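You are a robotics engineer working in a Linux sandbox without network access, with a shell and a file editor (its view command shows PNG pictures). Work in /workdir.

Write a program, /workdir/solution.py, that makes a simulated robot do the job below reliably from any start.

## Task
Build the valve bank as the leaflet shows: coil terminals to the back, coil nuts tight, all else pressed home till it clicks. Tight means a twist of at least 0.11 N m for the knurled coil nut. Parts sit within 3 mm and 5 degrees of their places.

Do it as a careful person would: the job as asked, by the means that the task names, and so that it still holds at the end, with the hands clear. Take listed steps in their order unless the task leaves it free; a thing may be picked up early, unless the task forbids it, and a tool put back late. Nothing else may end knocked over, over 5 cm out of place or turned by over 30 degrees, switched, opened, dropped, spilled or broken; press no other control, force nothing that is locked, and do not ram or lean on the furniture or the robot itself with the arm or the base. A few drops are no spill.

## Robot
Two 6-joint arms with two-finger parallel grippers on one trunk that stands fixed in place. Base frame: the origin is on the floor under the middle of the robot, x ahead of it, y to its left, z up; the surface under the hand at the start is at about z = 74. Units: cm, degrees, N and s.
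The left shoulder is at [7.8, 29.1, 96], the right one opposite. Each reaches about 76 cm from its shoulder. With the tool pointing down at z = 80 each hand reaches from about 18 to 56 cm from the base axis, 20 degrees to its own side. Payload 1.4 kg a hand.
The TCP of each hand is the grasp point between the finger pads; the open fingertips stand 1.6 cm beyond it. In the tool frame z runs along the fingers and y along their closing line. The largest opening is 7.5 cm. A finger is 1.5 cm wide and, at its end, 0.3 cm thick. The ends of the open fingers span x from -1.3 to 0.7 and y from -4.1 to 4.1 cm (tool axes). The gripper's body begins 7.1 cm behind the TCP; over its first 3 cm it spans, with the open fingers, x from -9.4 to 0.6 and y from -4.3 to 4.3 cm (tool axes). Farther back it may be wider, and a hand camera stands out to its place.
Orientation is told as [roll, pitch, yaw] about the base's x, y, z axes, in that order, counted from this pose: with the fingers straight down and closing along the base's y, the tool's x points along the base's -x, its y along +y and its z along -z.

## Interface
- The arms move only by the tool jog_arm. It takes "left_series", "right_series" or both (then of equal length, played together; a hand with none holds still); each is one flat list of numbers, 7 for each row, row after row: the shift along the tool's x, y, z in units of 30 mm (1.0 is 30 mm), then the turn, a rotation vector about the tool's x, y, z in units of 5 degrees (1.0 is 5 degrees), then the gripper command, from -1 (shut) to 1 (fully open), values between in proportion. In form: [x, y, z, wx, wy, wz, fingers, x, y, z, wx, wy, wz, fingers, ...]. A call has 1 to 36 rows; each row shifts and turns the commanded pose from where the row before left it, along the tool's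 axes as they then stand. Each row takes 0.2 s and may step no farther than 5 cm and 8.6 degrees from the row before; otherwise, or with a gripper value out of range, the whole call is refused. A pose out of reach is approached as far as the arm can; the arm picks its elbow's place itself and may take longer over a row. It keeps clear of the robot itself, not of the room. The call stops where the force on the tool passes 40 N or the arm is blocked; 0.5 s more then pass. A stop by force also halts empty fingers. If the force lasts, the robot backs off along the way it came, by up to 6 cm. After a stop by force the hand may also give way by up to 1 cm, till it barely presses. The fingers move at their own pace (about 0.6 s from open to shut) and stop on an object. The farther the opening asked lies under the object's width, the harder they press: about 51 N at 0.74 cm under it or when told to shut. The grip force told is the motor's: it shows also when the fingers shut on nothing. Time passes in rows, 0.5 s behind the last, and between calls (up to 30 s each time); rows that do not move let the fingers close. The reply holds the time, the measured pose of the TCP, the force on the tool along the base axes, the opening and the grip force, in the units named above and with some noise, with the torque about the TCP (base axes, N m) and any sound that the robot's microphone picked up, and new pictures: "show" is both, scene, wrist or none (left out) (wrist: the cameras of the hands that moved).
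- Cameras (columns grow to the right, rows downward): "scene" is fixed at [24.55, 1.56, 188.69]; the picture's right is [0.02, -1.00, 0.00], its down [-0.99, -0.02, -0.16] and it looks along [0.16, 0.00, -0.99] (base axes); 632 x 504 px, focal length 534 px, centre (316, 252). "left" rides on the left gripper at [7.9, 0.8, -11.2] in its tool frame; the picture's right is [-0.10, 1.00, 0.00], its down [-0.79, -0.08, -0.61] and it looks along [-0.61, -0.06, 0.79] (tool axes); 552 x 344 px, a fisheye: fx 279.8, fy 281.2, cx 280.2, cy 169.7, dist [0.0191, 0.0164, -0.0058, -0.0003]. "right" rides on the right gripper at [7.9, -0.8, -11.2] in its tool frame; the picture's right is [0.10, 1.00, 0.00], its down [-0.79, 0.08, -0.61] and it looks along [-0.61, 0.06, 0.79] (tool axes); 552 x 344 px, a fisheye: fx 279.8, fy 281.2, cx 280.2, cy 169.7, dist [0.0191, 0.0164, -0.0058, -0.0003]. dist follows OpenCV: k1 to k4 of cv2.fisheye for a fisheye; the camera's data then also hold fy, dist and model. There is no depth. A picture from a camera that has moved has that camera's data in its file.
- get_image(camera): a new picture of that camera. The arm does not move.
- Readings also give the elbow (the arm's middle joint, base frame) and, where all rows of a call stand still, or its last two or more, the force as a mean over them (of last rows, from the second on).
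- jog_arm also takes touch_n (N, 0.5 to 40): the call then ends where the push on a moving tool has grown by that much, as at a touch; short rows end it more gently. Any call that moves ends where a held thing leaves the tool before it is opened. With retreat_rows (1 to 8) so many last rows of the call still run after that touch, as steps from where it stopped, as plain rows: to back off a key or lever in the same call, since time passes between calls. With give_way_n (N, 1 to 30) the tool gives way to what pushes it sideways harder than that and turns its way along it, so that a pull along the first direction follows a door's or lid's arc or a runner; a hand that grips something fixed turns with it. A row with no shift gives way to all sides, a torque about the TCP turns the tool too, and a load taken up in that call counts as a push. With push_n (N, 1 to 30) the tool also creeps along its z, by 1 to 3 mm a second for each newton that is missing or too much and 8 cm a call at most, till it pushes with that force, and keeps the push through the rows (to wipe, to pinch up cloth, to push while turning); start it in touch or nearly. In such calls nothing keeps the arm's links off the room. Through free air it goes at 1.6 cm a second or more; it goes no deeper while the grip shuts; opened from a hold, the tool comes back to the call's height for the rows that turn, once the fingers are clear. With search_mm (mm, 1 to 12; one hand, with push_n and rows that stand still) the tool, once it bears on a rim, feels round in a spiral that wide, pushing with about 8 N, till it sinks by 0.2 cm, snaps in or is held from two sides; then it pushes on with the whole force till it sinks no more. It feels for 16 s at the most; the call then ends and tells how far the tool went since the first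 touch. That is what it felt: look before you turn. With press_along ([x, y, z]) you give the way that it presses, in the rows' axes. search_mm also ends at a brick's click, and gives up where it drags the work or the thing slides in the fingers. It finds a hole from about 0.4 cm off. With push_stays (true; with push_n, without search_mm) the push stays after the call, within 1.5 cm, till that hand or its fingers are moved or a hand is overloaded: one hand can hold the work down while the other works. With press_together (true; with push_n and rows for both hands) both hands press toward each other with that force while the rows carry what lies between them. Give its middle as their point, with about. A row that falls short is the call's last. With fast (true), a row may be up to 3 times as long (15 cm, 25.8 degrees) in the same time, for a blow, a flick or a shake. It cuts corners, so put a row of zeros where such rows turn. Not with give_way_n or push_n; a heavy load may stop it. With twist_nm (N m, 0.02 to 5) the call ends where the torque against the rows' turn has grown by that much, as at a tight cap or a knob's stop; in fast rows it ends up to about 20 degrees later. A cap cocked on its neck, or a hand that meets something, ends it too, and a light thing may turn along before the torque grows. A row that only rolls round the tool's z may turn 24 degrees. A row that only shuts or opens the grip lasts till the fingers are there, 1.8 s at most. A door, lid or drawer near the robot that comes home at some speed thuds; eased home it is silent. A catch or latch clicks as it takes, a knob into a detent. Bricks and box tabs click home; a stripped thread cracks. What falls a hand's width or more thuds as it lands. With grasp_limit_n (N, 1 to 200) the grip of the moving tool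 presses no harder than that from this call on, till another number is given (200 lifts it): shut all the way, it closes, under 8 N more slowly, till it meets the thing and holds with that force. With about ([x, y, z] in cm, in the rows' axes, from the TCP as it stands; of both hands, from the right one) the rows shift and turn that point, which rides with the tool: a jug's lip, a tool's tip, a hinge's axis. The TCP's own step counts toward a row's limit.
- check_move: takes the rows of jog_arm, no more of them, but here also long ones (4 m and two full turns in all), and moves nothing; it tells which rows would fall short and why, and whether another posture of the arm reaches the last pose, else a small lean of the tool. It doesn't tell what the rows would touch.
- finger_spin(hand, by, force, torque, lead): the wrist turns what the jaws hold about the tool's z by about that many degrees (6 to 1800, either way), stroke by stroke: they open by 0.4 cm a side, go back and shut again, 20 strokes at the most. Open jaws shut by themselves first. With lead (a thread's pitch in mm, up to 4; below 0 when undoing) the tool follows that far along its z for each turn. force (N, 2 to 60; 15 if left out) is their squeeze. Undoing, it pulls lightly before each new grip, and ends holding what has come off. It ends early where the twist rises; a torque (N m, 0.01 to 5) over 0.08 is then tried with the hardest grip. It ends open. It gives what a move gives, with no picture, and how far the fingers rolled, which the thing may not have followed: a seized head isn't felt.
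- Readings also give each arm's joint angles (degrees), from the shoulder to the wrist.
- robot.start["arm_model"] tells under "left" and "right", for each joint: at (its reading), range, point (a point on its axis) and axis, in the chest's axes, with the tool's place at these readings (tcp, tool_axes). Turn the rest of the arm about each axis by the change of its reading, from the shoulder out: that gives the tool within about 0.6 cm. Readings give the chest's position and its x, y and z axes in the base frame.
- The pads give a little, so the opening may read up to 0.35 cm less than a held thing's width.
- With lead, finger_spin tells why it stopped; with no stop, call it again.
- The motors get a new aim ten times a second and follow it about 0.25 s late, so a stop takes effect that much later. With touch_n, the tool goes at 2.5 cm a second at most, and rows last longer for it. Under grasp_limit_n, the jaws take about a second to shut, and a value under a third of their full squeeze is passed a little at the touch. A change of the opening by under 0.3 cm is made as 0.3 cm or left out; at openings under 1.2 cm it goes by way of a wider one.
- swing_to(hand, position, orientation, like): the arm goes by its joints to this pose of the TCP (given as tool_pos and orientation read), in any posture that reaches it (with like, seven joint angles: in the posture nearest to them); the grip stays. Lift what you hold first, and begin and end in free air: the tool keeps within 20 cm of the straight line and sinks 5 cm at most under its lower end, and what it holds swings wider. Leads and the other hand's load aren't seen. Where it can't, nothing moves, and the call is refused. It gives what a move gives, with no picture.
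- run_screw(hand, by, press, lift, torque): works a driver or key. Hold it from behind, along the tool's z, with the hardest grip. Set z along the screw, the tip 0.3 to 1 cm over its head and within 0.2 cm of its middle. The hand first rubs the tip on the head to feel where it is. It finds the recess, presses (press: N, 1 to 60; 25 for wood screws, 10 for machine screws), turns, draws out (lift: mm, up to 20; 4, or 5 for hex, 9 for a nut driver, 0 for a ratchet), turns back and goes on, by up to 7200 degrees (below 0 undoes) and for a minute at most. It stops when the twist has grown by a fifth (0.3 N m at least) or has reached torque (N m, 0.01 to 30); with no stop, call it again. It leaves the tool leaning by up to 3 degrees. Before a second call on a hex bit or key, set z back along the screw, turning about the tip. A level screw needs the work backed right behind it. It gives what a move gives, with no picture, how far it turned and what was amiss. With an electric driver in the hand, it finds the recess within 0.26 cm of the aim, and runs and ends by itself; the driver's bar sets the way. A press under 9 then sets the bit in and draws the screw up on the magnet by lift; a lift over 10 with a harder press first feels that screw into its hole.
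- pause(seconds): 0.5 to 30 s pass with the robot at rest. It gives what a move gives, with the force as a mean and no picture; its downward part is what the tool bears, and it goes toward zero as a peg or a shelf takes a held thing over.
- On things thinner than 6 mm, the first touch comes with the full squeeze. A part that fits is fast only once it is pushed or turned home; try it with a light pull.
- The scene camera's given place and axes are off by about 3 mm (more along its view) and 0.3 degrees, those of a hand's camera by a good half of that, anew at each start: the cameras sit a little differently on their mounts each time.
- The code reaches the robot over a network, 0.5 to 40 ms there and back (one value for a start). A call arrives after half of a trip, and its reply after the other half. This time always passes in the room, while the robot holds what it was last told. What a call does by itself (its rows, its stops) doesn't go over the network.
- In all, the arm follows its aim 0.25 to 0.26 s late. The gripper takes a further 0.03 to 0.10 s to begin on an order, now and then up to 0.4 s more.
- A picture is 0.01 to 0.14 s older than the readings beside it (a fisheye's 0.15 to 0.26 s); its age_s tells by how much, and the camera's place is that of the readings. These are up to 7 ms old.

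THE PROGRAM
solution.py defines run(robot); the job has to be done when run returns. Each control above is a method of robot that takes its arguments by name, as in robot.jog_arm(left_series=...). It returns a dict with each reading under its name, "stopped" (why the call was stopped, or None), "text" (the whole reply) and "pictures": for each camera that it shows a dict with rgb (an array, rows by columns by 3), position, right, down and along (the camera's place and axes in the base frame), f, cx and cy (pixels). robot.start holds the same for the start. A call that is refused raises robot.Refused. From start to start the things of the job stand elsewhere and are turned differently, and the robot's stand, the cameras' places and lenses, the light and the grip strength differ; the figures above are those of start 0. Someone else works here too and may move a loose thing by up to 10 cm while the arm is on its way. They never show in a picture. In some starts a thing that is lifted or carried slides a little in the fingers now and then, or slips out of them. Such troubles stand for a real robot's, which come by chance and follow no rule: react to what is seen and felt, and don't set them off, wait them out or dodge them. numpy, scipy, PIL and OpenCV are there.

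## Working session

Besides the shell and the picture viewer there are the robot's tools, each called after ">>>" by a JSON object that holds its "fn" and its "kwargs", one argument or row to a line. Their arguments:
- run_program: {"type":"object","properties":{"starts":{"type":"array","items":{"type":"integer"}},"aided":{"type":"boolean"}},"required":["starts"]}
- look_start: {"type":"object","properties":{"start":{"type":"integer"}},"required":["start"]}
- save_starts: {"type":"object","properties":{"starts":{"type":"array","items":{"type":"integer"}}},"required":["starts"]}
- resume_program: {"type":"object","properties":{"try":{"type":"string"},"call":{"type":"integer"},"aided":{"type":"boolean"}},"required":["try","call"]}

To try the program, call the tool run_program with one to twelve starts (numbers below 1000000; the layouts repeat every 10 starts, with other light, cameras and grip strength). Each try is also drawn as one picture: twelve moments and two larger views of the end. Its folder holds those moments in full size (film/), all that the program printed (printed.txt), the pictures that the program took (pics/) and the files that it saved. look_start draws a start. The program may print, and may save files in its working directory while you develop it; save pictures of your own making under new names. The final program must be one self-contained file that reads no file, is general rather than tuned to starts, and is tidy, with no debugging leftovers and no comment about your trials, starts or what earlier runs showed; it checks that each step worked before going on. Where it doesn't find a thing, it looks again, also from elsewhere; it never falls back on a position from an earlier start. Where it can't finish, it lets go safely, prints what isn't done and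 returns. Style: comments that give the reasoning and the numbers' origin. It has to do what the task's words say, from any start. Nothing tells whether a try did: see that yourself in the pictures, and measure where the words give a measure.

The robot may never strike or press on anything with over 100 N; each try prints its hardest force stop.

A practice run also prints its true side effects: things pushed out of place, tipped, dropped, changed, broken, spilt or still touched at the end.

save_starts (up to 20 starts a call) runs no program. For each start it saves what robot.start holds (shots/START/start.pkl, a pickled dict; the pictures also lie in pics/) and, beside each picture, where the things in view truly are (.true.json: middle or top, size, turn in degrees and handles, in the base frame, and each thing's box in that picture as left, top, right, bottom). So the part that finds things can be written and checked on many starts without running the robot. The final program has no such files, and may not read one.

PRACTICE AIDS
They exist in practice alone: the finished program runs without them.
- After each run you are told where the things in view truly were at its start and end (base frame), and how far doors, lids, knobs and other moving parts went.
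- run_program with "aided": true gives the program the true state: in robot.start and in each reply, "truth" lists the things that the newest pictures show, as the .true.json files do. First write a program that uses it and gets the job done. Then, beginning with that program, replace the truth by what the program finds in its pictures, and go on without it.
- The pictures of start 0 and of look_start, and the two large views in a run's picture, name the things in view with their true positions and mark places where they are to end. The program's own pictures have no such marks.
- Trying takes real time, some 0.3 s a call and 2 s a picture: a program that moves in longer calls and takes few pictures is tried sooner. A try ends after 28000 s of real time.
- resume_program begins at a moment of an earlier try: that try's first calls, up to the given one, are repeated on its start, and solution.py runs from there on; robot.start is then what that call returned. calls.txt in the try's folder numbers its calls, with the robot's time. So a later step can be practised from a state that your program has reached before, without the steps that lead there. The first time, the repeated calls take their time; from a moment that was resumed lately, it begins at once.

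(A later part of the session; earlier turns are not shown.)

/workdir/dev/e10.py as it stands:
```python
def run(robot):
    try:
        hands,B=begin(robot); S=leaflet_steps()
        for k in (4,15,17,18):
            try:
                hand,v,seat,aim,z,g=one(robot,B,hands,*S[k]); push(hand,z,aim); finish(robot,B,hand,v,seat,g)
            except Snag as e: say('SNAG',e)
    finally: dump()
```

```bash
cd /workdir; ls; ls src dev runs | head -100; wc -l src/*.py dev/x.py dev/e9.py dev/e10.py
```

```text
__pycache__
dev
pics
runs
shots
solution.py
src
start0
v
dev:
base0.py
cal003.pkl
cal003b.pkl
cam.py
deck.py
dims.py
e1.py
e10.py
e11.py
e12.py
e2.py
e3.py
e4.py
e7.py
e8.py
e9.py
eng.py
f1.py
f2.py
f3.py
fg.py
kin.py
lay0.pkl
lay0b.pkl
lay1.pkl
lay1b.pkl
lay2.pkl
lay2b.pkl
lay3.pkl
lay3b.pkl
lay4.pkl
lay4b.pkl
lay5.pkl
lay5b.pkl
lay6.pkl
lay6b.pkl
lay7.pkl
lay7b.pkl
lay8.pkl
lay8b.pkl
lay9.pkl
lay9b.pkl
lib.py
mans.pkl
masks.pkl
md.pkl
md2.pkl
mk.sh
models.py
mont.py
or.py
p1.py
paints.pkl
pd.py
pf.py
plot.py
rec.py
rv.py
s1.py
s10.py
s2.py
s3.py
s4.py
s5.py
s6.py
s7.py
s8.py
s9.py
show.py
st.py
t1.py
t2.py
t3.py
t4.py
t5.py
t6.py
t7.py
viz.py
x.py

runs:
002_start0
003_start0
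004_start0
005_start0
006_start0
007_start0
007_start1
007_start2
007_start3
007_start4
007_start5
007_start6
007_start7
007_start8
007_start9
008_start0
009_start0
010_start10
   74 src/a_head.py
  182 src/b_shape.py
  259 src/c_see.py
  332 src/e_arm.py
   94 src/f_room.py
  220 src/g_plan.py
  197 src/h_job.py
   60 dev/x.py
   42 dev/e9.py
    8 dev/e10.py
 1468 total
```

```bash
cd /workdir; cat src/a_head.py src/b_shape.py
```

```text
"""Builds the valve bank of the leaflet with two soft arms and their hand cameras."""
import functools
import itertools

import cv2
import numpy as np
from scipy import fft, ndimage
from scipy.spatial import ConvexHull
from scipy.spatial.transform import Rotation

TABLE = 74.0                      # cm, the bench top (task sheet)
EX, EY, EZ = np.eye(3)


# ---------------------------------------------------------------- poses
# A pose is a 4 x 4 matrix in cm; angles are in degrees. Most helpers take stacks of them.

def turn(vector):
    vector = np.asarray(vector, float)
    flat = Rotation.from_rotvec(np.radians(vector.reshape(-1, 3))).as_matrix()
    return flat.reshape(vector.shape[:-1] + (3, 3))


def turn_of(matrix):
    return np.degrees(Rotation.from_matrix(matrix[..., :3, :3]).as_rotvec())


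def pose(rotation=np.eye(3), place=(0, 0, 0)):
    rotation, place = np.asarray(rotation, float), np.asarray(place, float)
    out = np.zeros(np.broadcast_shapes(rotation.shape[:-2], place.shape[:-1]) + (4, 4))
    out[..., :3, :3], out[..., :3, 3], out[..., 3, 3] = rotation, place, 1
    return out


def shift(*xyz):
    return pose(place=xyz[0] if len(xyz) == 1 else xyz)


def spin(axis, angle):
    return pose(turn(np.multiply.outer(angle, axis)))


def inverse(m):
    back = np.swapaxes(m[..., :3, :3], -1, -2)
    return pose(back, -(back @ m[..., :3, 3:])[..., 0])


def carry(m, points):
    """Points of a pose's own frame, in the outer frame."""
    points = np.asarray(points, float)
    return points @ np.swapaxes(m[..., :3, :3], -1, -2) + (m[..., None, :3, 3] if m.ndim > 2 else m[:3, 3])


def gap(a, b):
    """Shift and turn, in the outer axes, that lead from pose a to pose b."""
    return np.r_[b[:3, 3] - a[:3, 3], turn_of(b[:3, :3] @ a[:3, :3].T)]


def moved(m, step):
    """The pose after such a shift and turn."""
    return pose(turn(step[3:]) @ m[:3, :3], m[:3, 3] + step[:3])


def unit(v):
    return v / np.maximum(np.linalg.norm(v, axis=-1, keepdims=True), 1e-9)


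def norm(v):
    return np.linalg.norm(v, axis=-1)


class Snag(Exception):
    """A step did not work out; the caller looks again and tries anew."""



# ---------------------------------------------------------------- shapes
# Typical RGB of each material beside the bench's, and how much its log brightness varies with light and gloss.
PAINTS = {"bench": (149, 165, 177, 0.2), "black": (52, 53, 54, 0.42), "hole": (28, 28, 28, 0.65),
          "grey": (92, 93, 94, 0.3), "white": (220, 219, 215, 0.25), "cream": (188, 185, 176, 0.33),
          "steel": (150, 151, 152, 0.48), "brass": (132, 111, 58, 0.42), "blue": (60, 95, 162, 0.28),
          "green": (68, 148, 93, 0.28), "yellow": (228, 186, 66, 0.24), "orange": (220, 122, 76, 0.26),
          "red": (160, 55, 52, 0.28), "paper": (172, 171, 168, 0.15)}
PAINT = {name: k for k, name in enumerate(PAINTS)}
COLOUR = np.log(np.array([p[:3] for p in PAINTS.values()], np.float32) + 25)
SIDES = [(0, 1, 2), (4, 6, 5), (0, 4, 1), (2, 3, 6), (0, 2, 4), (1, 5, 3)]
RIMS = np.array([(a, a | bit) for a in range(8) for bit in (1, 2, 4) if not a & bit])


def wedge(paint, *levels):
    """A six-sided block between two rectangles, each given as (x range, y range, z)."""
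    return paint, np.array([(x, y, z) for xs, ys, z in levels for y in sorted(ys) for x in sorted(xs)], float)


def box(paint, xs, ys, zs):
    return wedge(paint, (xs, ys, zs[0]), (xs, ys, zs[1]))


def peg(paint, radius, zs, x=0.0, y=0.0):
    return paint, np.array([x, y, radius, *zs], float)


def both(half):
    return -half, half


class Solid:
    """A rigid shape of blocks and upright cylinders."""

    def __init__(self, *pieces):
        blocks, pegs = [[p for p in pieces if p[1].ndim == n] for n in (2, 1)]
        self.paints = np.array([PAINT[p[0]] for p in blocks + pegs])
        self.corners = np.array([p[1] for p in blocks]).reshape(-1, 8, 3)
        self.pegs = np.array([p[1] for p in pegs]).reshape(-1, 5)
        a, b, c = np.moveaxis(self.corners[:, SIDES], 2, 0)
        self.normals = unit(np.cross(c - a, b - a)).reshape(-1, 3)
        self.offsets = (self.normals * a.reshape(-1, 3)).sum(axis=1)
        self.points = np.vstack([self.outline(np.array([99.0, 0, 0]), 0.25)[0], self.corners.reshape(-1, 3)])
        self.middle = (self.points.min(axis=0) + self.points.max(axis=0)) / 2
        self.radius = norm(self.points - self.middle).max() + 0.05

    def cast(self, eyes, rays):
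        """Distance to each ray's first hit (inf for none), the paint there and a number for the face."""
        eyes, rays = np.atleast_2d(eyes), np.where(np.abs(rays) < 1e-7, 1e-7, rays)
        rate = (rays @ self.normals.T).reshape(len(rays), -1, 6) + 1e-12
        reach = (self.offsets - eyes @ self.normals.T).reshape(len(eyes), -1, 6) / rate
        entry = np.where(rate < 0, reach, -np.inf)
        near, face, far = entry.max(axis=2), entry.argmax(axis=2), np.where(rate > 0, reach, np.inf).min(axis=2)
        off, flat = eyes[:, None, :2] - self.pegs[:, :2], (rays[:, :2] ** 2).sum(axis=1)[:, None]
        along = off[..., 0] * rays[:, :1] + off[..., 1] * rays[:, 1:2]
        square = along ** 2 - flat * ((off ** 2).sum(axis=2) - self.pegs[:, 2] ** 2)
        root = np.sqrt(np.maximum(square, 0))
        low, high = [(self.pegs[:, k] - eyes[:, 2:]) / rays[:, 2:] for k in (3, 4)]
        mantle, lid = np.where(square > 0, (-along - root) / flat, np.inf), np.minimum(low, high)
        near, face = np.hstack([near, np.maximum(mantle, lid)]), np.hstack([face, mantle > lid])
        far = np.hstack([far, np.minimum((root - along) / flat, np.maximum(low, high))])
        near[(near > far) | (near < 0)] = np.inf
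        piece, ray = near.argmin(axis=1), np.arange(len(rays))
        return near[ray, piece], self.paints[piece], face[ray, piece]

    def outline(self, eye, step):
        """Points and directions along all edges, and along the cylinders' contours as seen from the eye."""
        ends, points, ways = [self.corners[:, RIMS].reshape(-1, 2, 3)], [], []
        for x, y, radius, low, high in self.pegs:
            angle = np.linspace(0, 2 * np.pi, max(8, int(2 * np.pi * radius / step)), endpoint=False) + 0.1
            ring = np.column_stack([np.cos(angle), np.sin(angle), 0 * angle])
            for z in (low, high) if high - low > 0.05 else (high,):
                points.append(ring * radius + [x, y, z])
                ways.append(np.cross(EZ, ring))
            spread = np.arccos(radius / max(np.hypot(eye[0] - x, eye[1] - y), radius))
            angles = np.arctan2(eye[1] - y, eye[0] - x) + np.array([spread, -spread])
            ends.append([[(x + radius * np.cos(a), y + radius * np.sin(a), z) for z in (low, high)] for a in angles])
        ends = np.vstack(ends)
        span = ends[:, 1] - ends[:, 0]
        counts = np.where(norm(span) < 0.12, 0, np.maximum(norm(span) // step, 1)).astype(int)
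        line = np.repeat(np.arange(len(ends)), counts)
        share = (np.arange(len(line)) - (np.cumsum(counts) - counts)[line] + 0.5) / counts[line]
        return np.vstack(points + [ends[line, 0] + span[line] * share[:, None]]), np.vstack(ways + [unit(span[line])])


def trace(things, eye, rays):
    """As Solid.cast, for a list of (solid, pose) and rays from one eye; the bench lies behind it all."""
    best, paints, faces = np.full(len(rays), np.inf), np.zeros(len(rays), int), np.full(len(rays), -1)
    for solid, place in things:
        to = carry(place, solid.middle) - eye
        close = np.flatnonzero(to @ to - (rays @ to) ** 2 < solid.radius ** 2)
        for some in np.array_split(close, len(close) // 4000 + 1) if len(close) else []:
            far, paint, face = solid.cast(carry(inverse(place), eye), rays[some] @ place[:3, :3])
            wins = far < best[some]
            best[some[wins]], paints[some[wins]], faces[some[wins]] = far[wins], paint[wins], face[wins]
    return best, paints, faces


# All sizes were measured by fitting these shapes to close-up pictures. Each frame is that of the finished
# bank: x to the back, y to the left, z up from the thing's underside.
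DECK, PIN, END_PORT = 3.6, 0.8, (2.38, 14.78)                # the manifold's top, its pins, its end ports
BODY, TUBE, TIP, FRONT_PORT = 2.8, 2.4, 6.0, -2.7            # a valve's top, its tube's place and tip, its port
COIL, NUT = 2.6, 1.2                                         # heights
COLOURS = ["blue", "green", "yellow", "orange", "black"]     # the stations from the left, as the leaflet shows
STATIONS = [9.6, 4.8, 0.0, -4.8, -9.6]


def manifold_shape():
    pieces = [box("white", both(4.54), both(12.32), (0.6, DECK)), box("black", both(5.01), both(19.93), (0.1, 0.6))]
    for side in (1, -1):
        pieces.append(box("grey", both(4.73), (side * 12.32, side * 17.54), (0.6, DECK + 0.02)))
        for x in both(END_PORT[0]):
            pieces += [peg("steel", 0.5, (0.6, 0.75), x * 1.6, side * 18.8), peg("brass", 0.82, (DECK, DECK + 0.03), x, side * END_PORT[1]),
                       peg("hole", 0.5, (DECK, DECK + 0.035), x, side * END_PORT[1])]
    for paint, y in zip(COLOURS, STATIONS):
        pieces += [peg("black", 0.34, (DECK, DECK + 0.01), x - 0.05, y) for x in (-1, 0, 1)]
        pieces += [peg("steel", 0.4, (DECK, DECK + PIN), -2.34, y), peg("steel", 0.25, (DECK, DECK + 0.66), 2.05, y),
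                   box(paint, (-4.55, -3.95), (y - 1.4, y + 1.4), (DECK - 2.21, DECK + 0.01))]
    return Solid(*pieces)


def valve_shape(paint):
    ports = [peg(ring, radius, (BODY, BODY + rise), x) for x in (FRONT_PORT, -0.8)
             for ring, radius, rise in (("white", 0.67, 0.01), ("hole", 0.39, 0.02))]
    return Solid(box("black", both(3.8), both(1.1), (0, 0.9)), box(paint, both(3.8), both(1.1), (0.9, BODY)),
                 box(paint, (0.47, 1.0), both(1.08), (BODY, 3.1)), peg("steel", 0.39, (BODY, 5.3), TUBE),
                 peg("steel", 0.36, (5.3, TIP), TUBE), *ports)


def turned_shape(*steps):
    """A stack of cylinders, each given as paint, radius and the height of its top."""
    return Solid(*[peg(paint, radius, (low, high)) for (paint, radius, high), low in zip(steps, [0] + [s[2] for s in steps])])


def finger_shape(width):
    """The two wedge fingers at an opening, in the tool's frame."""
    # Place along z, the far edge's x, and the thickness; the camera's side is flat, at x = 0.63.
    levels = [(-6.3, -6.0, 2.4), (-5.11, -4.87, 2.3), (-1.1, -2.52, 0.67), (1.46, -0.63, 0.245)]
    return Solid(*[wedge("black", *[((x, 0.63), (side * width / 2, side * (width / 2 + thick)), z) for z, x, thick in pair])
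                   for side in (1, -1) for pair in zip(levels, levels[1:])])


RAIL = Solid(box("black", (-9.4, 1.2), both(5.0), (-12.0, -6.3)))


class Kind:
    """A kind of thing: its shape, its most telling paint, and its poses at rest with its middle over the origin.

    downs are the ways, in its own frame, that may point down; the first few (usual) are the common ones.
    """

    def __init__(self, name, paint, solid, downs=(-EZ,), usual=1, round_=False):
        self.name, self.paint, self.solid, self.usual, self.round = name, paint, solid, usual, round_
        self.downs, self.rests, self.bulk = unit(np.array(downs, float)), [], ConvexHull(solid.points).volume
        for down in self.downs:
            axis = np.cross(EZ, down) if abs(down[2]) < 0.999 else EX
            rest = spin(unit(axis), np.degrees(np.arccos(-down[2])))
            middle, low = carry(rest, solid.middle), carry(rest, solid.points)[:, 2].min()
            self.rests.append(shift(-middle[0], -middle[1], -low) @ rest)


PLATFORM = Kind("platform", "black", Solid(box("black", (-9.0, 16.3), both(44.0), (TABLE, 85.5))))     # the robot's own
MANIFOLD = Kind("manifold", "white", manifold_shape())
RACK = Kind("rack", "white", Solid(box("white", both(4.35), both(7.5), (0, 2.0)),
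                                   *[peg("grey", 0.4, (2.0, 2.01), x, y) for x in both(2.68) for y in (-5.25, 0, 5.25)]))
LEAFLET = Kind("leaflet", "paper", Solid(wedge("paper", ((0, 0.4), both(20.8), 0), ((15.0, 15.4), both(20.8), 26.2))))
VALVES = [Kind(c + " valve", c, valve_shape(c), [-EZ, EY, -EY, EX, -EX, (-3.2, 0, 5.85)], 3) for c in COLOURS[:4]]
PLATE = Kind("plate", "black", Solid(box("black", both(3.8), both(1.1), (0, 1.78)),
                                     box("white", (-3.45, -2.62), both(0.81), (1.78, 1.79))), [-EZ, EY, -EY, EZ, EX, -EX])
COIL_KIND = Kind("coil", "black", Solid(box("black", both(1.3), both(1.07), (0.03, 2.55)), peg("hole", 0.47, (2.55, 2.56)),
                                        peg("hole", 0.47, (0.02, 0.03)), box("white", (1.3, 2.08), both(0.76), (0.8, 2.54)),
                                        *[box("brass", (2.08, 2.68), (y - 0.05, y + 0.05), (1.35, 1.87)) for y in both(0.4)]),
                 [-EZ, EY, -EY, EZ, -EX])
NUT_KIND = Kind("nut", "hole", Solid(peg("steel", 1.0, (0, NUT)), peg("hole", 0.41, (-0.01, NUT + 0.01))), [-EZ, EX], round_=True)
STOPPER = Kind("stopper", "red", turned_shape(("steel", 0.28, 1.08), ("red", 0.63, 2.8)), [EX, EZ], round_=True)
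SILENCER = Kind("silencer", "cream", turned_shape(("steel", 0.39, 1.25), ("blue", 0.84, 1.76), ("cream", 0.86, 4.6)),
                [EX, EZ], round_=True)
NIPPLE = Kind("nipple", "brass", turned_shape(("steel", 0.39, 1.3), ("brass", 0.85, 3.05), ("brass", 0.51, 3.75),
                                              ("brass", 0.38, 4.15), ("brass", 0.47, 4.85)), [EX], round_=True)
GAUGE = Kind("gauge", "white", turned_shape(("steel", 0.39, 2.25), ("black", 1.95, 4.17), ("white", 1.78, 4.18)),
             [-EZ, (2.25, 0, -1.56), EX, EZ], 2, round_=True)
```

```bash
cd /workdir; cat src/e_arm.py
```

```text
# ---------------------------------------------------------------- the arms
# Link lengths, from robot.start["arm_model"]: the shoulder is 2 cm off the first joint's axis,
# then come the upper arm, the cranked forearm, the wrist link and the TCP, 4.41 cm off the roll axis.
SHOULDER, UPPER, FORE, WRIST = 2.0, 26.4, np.array([24.5, 6.0]), 7.4
TCP = pose([[0, 0, 1], [0, 1, 0], [-1, 0, 0]], [16.63, 0, -4.41])
DOWN = pose(np.diag([-1.0, 1.0, -1.0]))             # the tool pose that reads [0, 0, 0]
JOINTS = [0, 1, 3, 4, 5, 6]                         # the third of the seven readings is a dummy
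# Degrees by which each joint stops short of its aim (friction), and its droop, as the readings show them.
STICK = np.array([0.25, 1.35, 0.95, 0.75, 0.78, 0.82])
DROOP = np.array([0.0, 0.25, 0.2, 0.0, 0.0, 0.0])
# Share of that lag by which a link trails its own motor, as the hand camera shows it; of any more lag, FLEX.
GIVE, FLEX = np.array([0.50, 0.06, 0.05, 0.18, 0.25, 0.52]), 0.08
# A pulse of one row starts to move a wrist joint at this many degrees, and moves it by this share of the rest.
PULSE_START, PULSE_GAIN = np.array([1.6, 1.25, 1.15]), np.array([0.68, 0.45, 0.45])
SPRING = np.array([80.0, 80, 80, 11, 10, 7])              # N m per radian that the aim leads, from the force readings
PARK = np.array([95.0, -5.0, 105.0, 75.0, 0.0, 0.0])   # pointing sideways, out of the scene camera's way


class Arm:
    """One arm: kinematics, moves that allow for friction, and a running estimate of its true pose.

    Joint angles are kept with the signs of the right arm and with the wrist's 90 degrees taken off.
    """

    def __init__(self, robot, side):
        self.robot, self.side = robot, side
        model, chest = robot.start["arm_model"][side], np.array(robot.start["chest position"])
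        mirror = np.sign(model["axis"][0][2])
        self.signs = np.array([mirror, 1, 1, 1, -mirror, mirror])
        self.zero = np.array([0, 0, 0, 0, 90.0, 0])
        self.limits = np.sort((np.array(model["range"])[JOINTS].T - self.zero) * self.signs, axis=0)
        self.base = chest + [model["point"][0][0], model["point"][0][1], model["point"][1][2]]
        self.outward = np.sign(self.base[1])
        self.grip, self.q, self.fits, self.heard, self.halted = 1.0, None, [], "", False
        self.edges = np.array([-STICK, STICK]) - DROOP          # how far the aim must lead to move a joint either way
        self.pulses = np.array([PULSE_START, PULSE_START])
        # Unknowns of the true pose and their spread: 6 joint offsets, sag of three joints, GIVE's error,
        # the shoulder's place, the camera's mount, and a remainder that holds only near the last look.
        self.spread = np.r_[1.0, 1.0, 1.5, 2.0, 1.5, 3.0, [0.08, 0.15, 0.5], [0.15, 0.04, 0.04, 0.1, 0.15, 0.15],
                            [0.6] * 3, [0.15] * 3, [0.2] * 3, [0.12] * 3, [0.25] * 3]
        self.errors, self.doubt = np.zeros(len(self.spread)), np.diag(self.spread ** 2)
        self.note(robot.start)
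        self.aim = self.q.copy()
        self.aim_pose = self.read.copy()
        self.mount = inverse(self.read) @ Picture(robot.start["pictures"][side]).pose

    def frames(self, q):
        """Poses of the six joints and of the TCP."""
        q = np.asarray(q, float)
        out = [shift(self.base) @ spin(EZ, q[..., 0])]
        for link, axis, angle in (((SHOULDER, 0, 0), EY, q[..., 1]), ((0, 0, UPPER), EY, q[..., 2] - 90),
                                  ((FORE[0], 0, FORE[1]), EY, q[..., 3]), ((WRIST, 0, 0), EZ, q[..., 4]),
                                  ((0, 0, 0), EX, q[..., 5])):
            out.append(out[-1] @ pose(turn(np.multiply.outer(angle, axis)), link))
        return out + [out[-1] @ TCP]

    def forward(self, q):
        return self.frames(q)[-1]

    def jacobian(self, q):
        """cm and degrees at the TCP for each degree of each joint."""
        frames = np.array(self.frames(q))
        axes = frames[np.arange(6), :3, [2, 1, 1, 1, 2, 0]]
        return np.vstack([np.radians(np.cross(axes, frames[6, :3, 3] - frames[:6, :3, 3])).T, axes.T])

    def solve(self, tool):
        """Joint angles (elbow up) for TCP poses; NaN where the arm is too short."""
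        hand = tool @ inverse(TCP)
        wrist = hand[..., :3, 3] - self.base
        q1 = np.degrees(np.arctan2(wrist[..., 1], wrist[..., 0]))
        r = turn(np.multiply.outer(-q1, EZ)) @ hand[..., :3, :3]
        pitch = np.arctan2(-r[..., 2, 0], r[..., 0, 0])
        q5 = np.degrees(np.arcsin(np.clip(r[..., 1, 0], -1, 1)))
        q6 = np.degrees(np.arctan2(-r[..., 1, 2], r[..., 1, 1]))
        out = norm(wrist[..., :2]) - SHOULDER - WRIST * np.cos(pitch)
        up = wrist[..., 2] + WRIST * np.sin(pitch)
        fore, crank = norm(FORE), np.arctan2(FORE[0], FORE[1])
        cosine = (out ** 2 + up ** 2 - UPPER ** 2 - fore ** 2) / (2 * UPPER * fore)
        bend = np.arccos(np.where(np.abs(cosine) < 1, cosine, np.nan))
        q2 = np.degrees(np.arctan2(out, up) - np.arctan2(fore * np.sin(bend), UPPER + fore * np.cos(bend)))
        q3 = np.degrees(bend - crank) + 90
        return np.stack([q1, q2, q3, np.degrees(pitch) - q2 - q3 + 90, q5, q6], axis=-1)

    def room(self, q):
        """Degrees left to the nearest joint limit; the elbow's is where it is nearly straight."""
        low = np.maximum(self.limits[0], [-125, -30, 20, -88, -70, -118])
        high = np.minimum(self.limits[1], [125, 118, 150, 88, 70, 118])
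        return np.nan_to_num(np.minimum(q - low, high - q), nan=-99).min(axis=-1)

    # -- the true pose

    def bias(self, q, errors):
        """What the links' angles have beyond the readings; the sag grows with each joint's lever."""
        reach = np.radians(np.cumsum(q[..., 1:4], axis=-1))
        lever = np.stack([9 * np.sin(reach[..., 0]) + 5 * np.sin(reach[..., 1]), 5 * np.sin(reach[..., 1]),
                          np.sin(reach[..., 2])], axis=-1)
        out = np.broadcast_to(errors[:6], q.shape).copy()
        out[..., 1:4] += (errors[6:9] + [0.06, 0.1, 0.5]) * lever
        return out

    def true_pose(self, q, lag=0.0, errors=None):
        e = self.errors if errors is None else errors
        play = np.clip(lag, -1.4 * STICK, 1.4 * STICK)
        tool = self.forward(q + self.bias(q, e) + (GIVE + e[9:15]) * play + FLEX * (lag - play))
        return pose(turn(e[27:30]) @ tool[..., :3, :3], tool[..., :3, 3] + e[15:18] + e[24:27])

    def lens(self, errors=None):
        """The camera in the tool's frame."""
        return moved(self.mount, (self.errors if errors is None else errors)[18:24])

    @property
    def tool(self):
        return self.true_pose(self.q, self.q - self.aim)

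    def joints_for(self, tool):
        """The readings at which the tool truly has this pose."""
        e = self.errors
        links = self.solve(pose(turn(-e[27:30]) @ tool[..., :3, :3], tool[..., :3, 3] - e[15:18] - e[24:27]))
        return links - self.bias(links - self.bias(links, e), e)

    def observe(self, picture, things, others, centre, slack, guess=(0, 0, 0), carried=False, least=0.35):
        """Fits things in a picture, and shares what is amiss between the arm's unknowns and their own slack.

        This is a Kalman update. It gives the fit, whose motion then leads to the things' true poses, or None.
        """
        tool = self.tool

        def seen(e):
            now = self.true_pose(self.q, self.q - self.aim, e)
            motion = picture.pose @ inverse(now @ self.lens(e)) @ (now @ inverse(tool) if carried else np.eye(4))
            return gap(shift(centre), motion @ shift(centre))

        picture.pose = tool @ self.lens()
        slope = np.array([seen(self.errors + 1e-3 * d) for d in np.eye(len(self.errors))]).T / 1e-3
        doubt = slope @ self.doubt @ slope.T + slack
        reach = np.clip(2.5 * np.sqrt(np.trace(doubt[:3, :3])) * picture.focal[0] / norm(centre - picture.pose[:3, 3]), 5, 44)
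        size = max(solid.radius for solid, _ in things)
        fit = Fit(picture, things, others, centre, doubt, 7 if np.any(guess) else reach, np.clip(size, 2, 5), guess)
        log('      obs',len(things),round(size,1),'reach',round(reach),'share',round(fit.share,2),fit.count,getattr(fit,'step',None)); self.fits.append(fit) #DEBUG
        if fit.share < least or fit.count < 20:
            return None
        gain = self.doubt @ slope.T @ np.linalg.inv(doubt)
        self.errors = self.errors + gain @ fit.step
        self.doubt = self.doubt - gain @ (doubt - np.linalg.inv(np.linalg.inv(doubt) + fit.weight)) @ gain.T
        before, picture.pose = picture.pose, self.tool @ self.lens()
        fit.motion = picture.pose @ inverse(before) @ fit.motion
        return fit

    def note(self, reply):
        """Takes in a reply's readings."""
        self.reply, side = reply, self.side
        self.width = reply[side + "_grip_width"]
        rotation = Rotation.from_euler("xyz", reply[side + "_orientation"], degrees=True).as_matrix()
        self.read = pose(rotation, reply[side + "_tool_pos"]) @ DOWN
        q = (np.array(reply[side + "_joint angles"])[JOINTS] - self.zero) * self.signs
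        # The joints are told to 0.1 degree only; the pose, told to 0.1 mm, refines them.
        slope, trust = self.jacobian(q), np.diag([9.0, 9, 9, 1, 1, 1])
        q = q + np.linalg.solve(slope.T @ trust @ slope + np.eye(6), slope.T @ trust @ gap(self.forward(q), self.read))
        if self.q is not None:
            # The remainder fades over some 20 degrees of joint travel.
            keep = np.ones(len(self.errors))
            keep[24:] = np.exp(-norm(q - self.q) / 20)
            self.errors = self.errors * keep
            self.doubt = self.doubt * np.outer(keep, keep) + np.diag(self.spread ** 2 * (1 - keep ** 2))
        self.q = q

    # -- moving

    def send(self, aims, grip=None, rest=0, **options):
        """Plays joint aims as rows, then rest rows that stand still."""
        self.grip = self.grip if grip is None else grip
        rows, poses = [], [self.aim_pose]
        for tool in list(self.forward(np.array(aims))) if len(aims) else []:
            step = inverse(poses[-1]) @ tool
            rows.append(np.r_[step[:3, 3] / 3, turn_of(step) / 5, self.grip])
            poses.append(tool)
        rows += [np.r_[np.zeros(6), self.grip]] * rest
        poses += poses[-1:] * rest
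        for first in range(0, len(rows), 36):
            series = [round(float(v), 5) for row in rows[first:first + 36] for v in row]
            self.note(self.robot.jog_arm(**{self.side + "_series": series}, **options))
            text = self.reply["text"]
            self.halted = bool(self.reply["stopped"]) or "commanded pose is now" in text or "out of reach" in text
            self.heard += " ".join(line for line in text.splitlines() if line.startswith("heard"))
            if extra(self.reply): log('   !!',extra(self.reply)) #DEBUG
            if self.halted or "push_n" in options:
                return self.reset_aim()
            self.aim_pose = poses[min(first + 36, len(rows))]
            self.aim = self.solve(self.aim_pose)

    def reset_aim(self):
        """A stop or a push leaves the commanded pose unknown; a swing to where the tool already is sets it anew."""
        self.last = self.reply
        self.aim = self.q + self.edges.mean(axis=0)
        self.aim_pose = self.forward(self.aim)
        angles = Rotation.from_matrix((self.aim_pose @ DOWN)[:3, :3]).as_euler("xyz", degrees=True)
        self.note(self.robot.swing_to(hand=self.side, position=self.aim_pose[:3, 3].tolist(), orientation=angles.tolist(),
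                                      like=self.reply[self.side + "_joint angles"]))
        log('   reset',extra(self.reply),self.aim-self.q,self.reply[self.side+'_ft_force']) #DEBUG

    def follow(self, path, speed=4.0, push=0.0, **options):
        """Runs through joint postures, leading each joint by its friction. speed is in cm a row, push in N downward."""
        aims, q, lead = [], self.q, np.clip(self.aim - self.q, *self.edges)
        for goal in path:
            probe = self.forward(np.linspace(q, goal, 7))
            length = 6 * max(norm(np.diff(probe[:, :3, 3], axis=0)).max() / speed,
                             norm(turn_of(inverse(probe[:-1]) @ probe[1:])).max() / min(2 * speed, 7.0))
            count = max(1, int(np.ceil(length)))
            # A joint that hardly has to move is left as it is.
            lead = np.where(np.abs(goal - q) > 0.1, self.lead(goal - q), lead)
            aims += list(np.linspace(q, goal, count + 1)[1:] + lead + self.springs(goal, push, np.zeros(3)))
            q, way = goal, goal - q
        self.send(self.paced(aims), **options)
        if not self.halted and not push:
            # The lag scatters from move to move, so the rule follows it only slowly.
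            self.edges += 0.12 * (self.aim - self.q - self.edges) * np.array([way < -0.3, way > 0.3])
            self.edges = np.clip(self.edges, *np.array([[-2 * STICK, 0.3 * STICK], [-0.3 * STICK, 2 * STICK]]) - DROOP)

    def lead(self, way):
        return np.where(way > 0, self.edges[1], self.edges[0])

    def paced(self, aims):
        """The aims within the joints' ranges and split into steps that a row may take."""
        out = [self.aim]
        for aim in np.clip(aims, np.maximum(self.limits[0] + 0.5, [-180, -90, 16, -90, -90, -180]), self.limits[1] - 0.5):
            step = gap(*self.forward(np.array([out[-1], aim])))
            count = int(max(norm(step[:3]) / 4.7, norm(step[3:]) / 8.1)) + 1
            out += list(np.linspace(out[-1], aim, count + 1)[1:])
        return out[1:]

    def line(self, goal, step=1.0):
        """Joint postures along the straight line to a true TCP pose."""
        start = self.true_pose(self.q)
        way = gap(start, goal)
        count = int(max(norm(way[:3]) / step, norm(way[3:]) / (8 * step))) + 1
        path = self.joints_for(np.array([moved(start, way * k / count) for k in range(1, count + 1)]))
        if self.room(path).min() < -3:
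            raise Snag("out of reach")
        return path

    def slope_at(self, point, q=None):
        """As jacobian, for a point that rides with the tool."""
        q = self.q if q is None else q
        slope = self.jacobian(q)
        slope[:3] += np.radians(np.cross(slope[3:].T, self.true_pose(q)[:3, :3] @ point)).T
        return slope

    def springs(self, q, force, point):
        """The lag at which the motors push a point that rides with the tool down with so many N."""
        return np.degrees(-force * np.degrees(self.slope_at(point, q)[2]) / 100 / SPRING) if force else np.zeros(6)

    def slack(self):
        """The aim midway between the friction's edges, at which the aim's own scatter stirs no joint."""
        return self.q + self.edges.mean(axis=0)

    def over(self, goal, point, height):
        """The pose from which the shoulder alone swings a point of the tool down by height cm to the goal."""
        q = self.joints_for(goal)
        if self.room(q) < -3:
            raise Snag("out of reach")
        return self.true_pose(q + np.eye(6)[1] * height / self.slope_at(point, q)[2, 1])

    def poise(self, goal, point, height, within, twist):
        """Stops about height cm above a goal, where the shoulder alone swings a point of the tool onto its place.

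        The big joints stick and jump by millimetres, so the last of the miss is taken out with pulses of the wrist.
        twist is the turn about the vertical, in degrees, that does no harm. Tells whether the hand had to move.
        """
        over = self.over(goal, point, height)
        trust, runs = np.diag(np.array([within, within, np.inf, 2.0, 2.0, twist]) ** -2.0), 0
        for k in range(9):
            slope = self.slope_at(point)
            miss = gap(self.true_pose(self.q) @ shift(point), goal @ shift(point))
            above, arc = -miss[2], slope[:, 1] / slope[2, 1]
            miss, wrist = miss + arc * above, slope[:, 3:] - np.outer(arc, slope[2, 3:])
            log('      poise',above,miss,self.aim-self.q) #DEBUG
            if runs < 3 and (abs(above - 1.1 * height) > 0.8 * height or norm(miss[:2]) > 0.8 or norm(miss[3:5]) > 3):
                runs += 1
                self.follow(self.line(over), 1.0, rest=3)
            elif norm(miss[:2]) > within or abs(miss[5]) > twist:
                self.pulse(np.linalg.solve(wrist.T @ trust @ wrist + 0.3 * np.eye(3), wrist.T @ trust @ miss))
            else:
                break
            if self.halted:
                raise Snag("the arm was stopped")
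        return k > 0

    def pulse(self, step):
        """Moves the wrist joints a little by a brief kick of their aims, and learns how hard a kick each needs."""
        step = np.clip(step, -1.3, 1.3) * (np.abs(step) > 0.06)
        way, before = ((step > 0).astype(int), np.arange(3)), self.q
        kick = np.sign(step) * self.pulses[way] + step / PULSE_GAIN
        self.send(self.paced([self.slack() + np.r_[0, 0, 0, kick], self.slack() + np.r_[0, 0, 0, step]]))
        short = np.sign(step) * (step - (self.q - before)[3:])
        self.pulses[way] = np.clip(self.pulses[way] + 0.55 * short, 0.7, 3.2)
        log('      pulse',step,self.q-before,self.pulses.ravel()) #DEBUG

    def lower(self, depth, point):
        """Swings down by the shoulder alone; what the tool meets stops it softly, at about 3 N for each cm too many."""
        step = depth / -self.slope_at(point)[2, 1]
        aims = np.tile(self.slack(), (int(depth / 0.6) + 2, 1))
        aims[:, 1] = self.q[1] + self.edges[1, 1] + np.linspace(0, step, len(aims))
        self.send(self.paced(aims), rest=1)

    def relax(self):
        """Takes all push off, so that nothing jumps when the hand lets go; a loaded arm springs back in stages."""
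        for _ in range(3):
            before = self.q
            self.send(self.paced([self.slack()]))
            if np.abs(self.q - before).max() < 0.3:
                break

    def pressing(self, force, point):
        """The aim that pushes a point that rides with the tool down with so many N."""
        lag = self.springs(self.q, force, point)
        return self.q + lag + np.where(np.abs(lag) > 0.2, self.lead(lag), 0)

    def fingers(self, width, **options):
        """Opens to a width in cm, or shuts for 0."""
        self.send([], grip=float(np.clip(width / 3.75 - 1, -1, 1)), rest=4, **options)

    def look(self):
        """A picture at rest, with the best estimate of the camera's pose."""
        self.send(self.paced([self.slack()]), rest=1, show="wrist")
        pictures = self.reply["pictures"] or self.robot.get_image(camera=self.side)["pictures"]
        # Even at rest, the play in the joints lets the remainder drift a little from look to look.
        self.doubt[24:, 24:] += np.diag((0.15 * self.spread[24:]) ** 2)
        picture = Picture(pictures[self.side], self.tool @ self.lens())
        self.fits=[]; REC.append(dict(tag=TAG[0],t=self.reply['time'],side=self.side,held=getattr(self,'held',None),pic=small(pictures[self.side]),pose=picture.pose,tool=self.tool,q=self.q,aim=self.aim,width=self.width,truth=self.reply.get('truth'),fits=self.fits,errors=self.errors)); log('    look',len(REC)-1,TAG[0],self.reply['time']) #DEBUG
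        return picture
```

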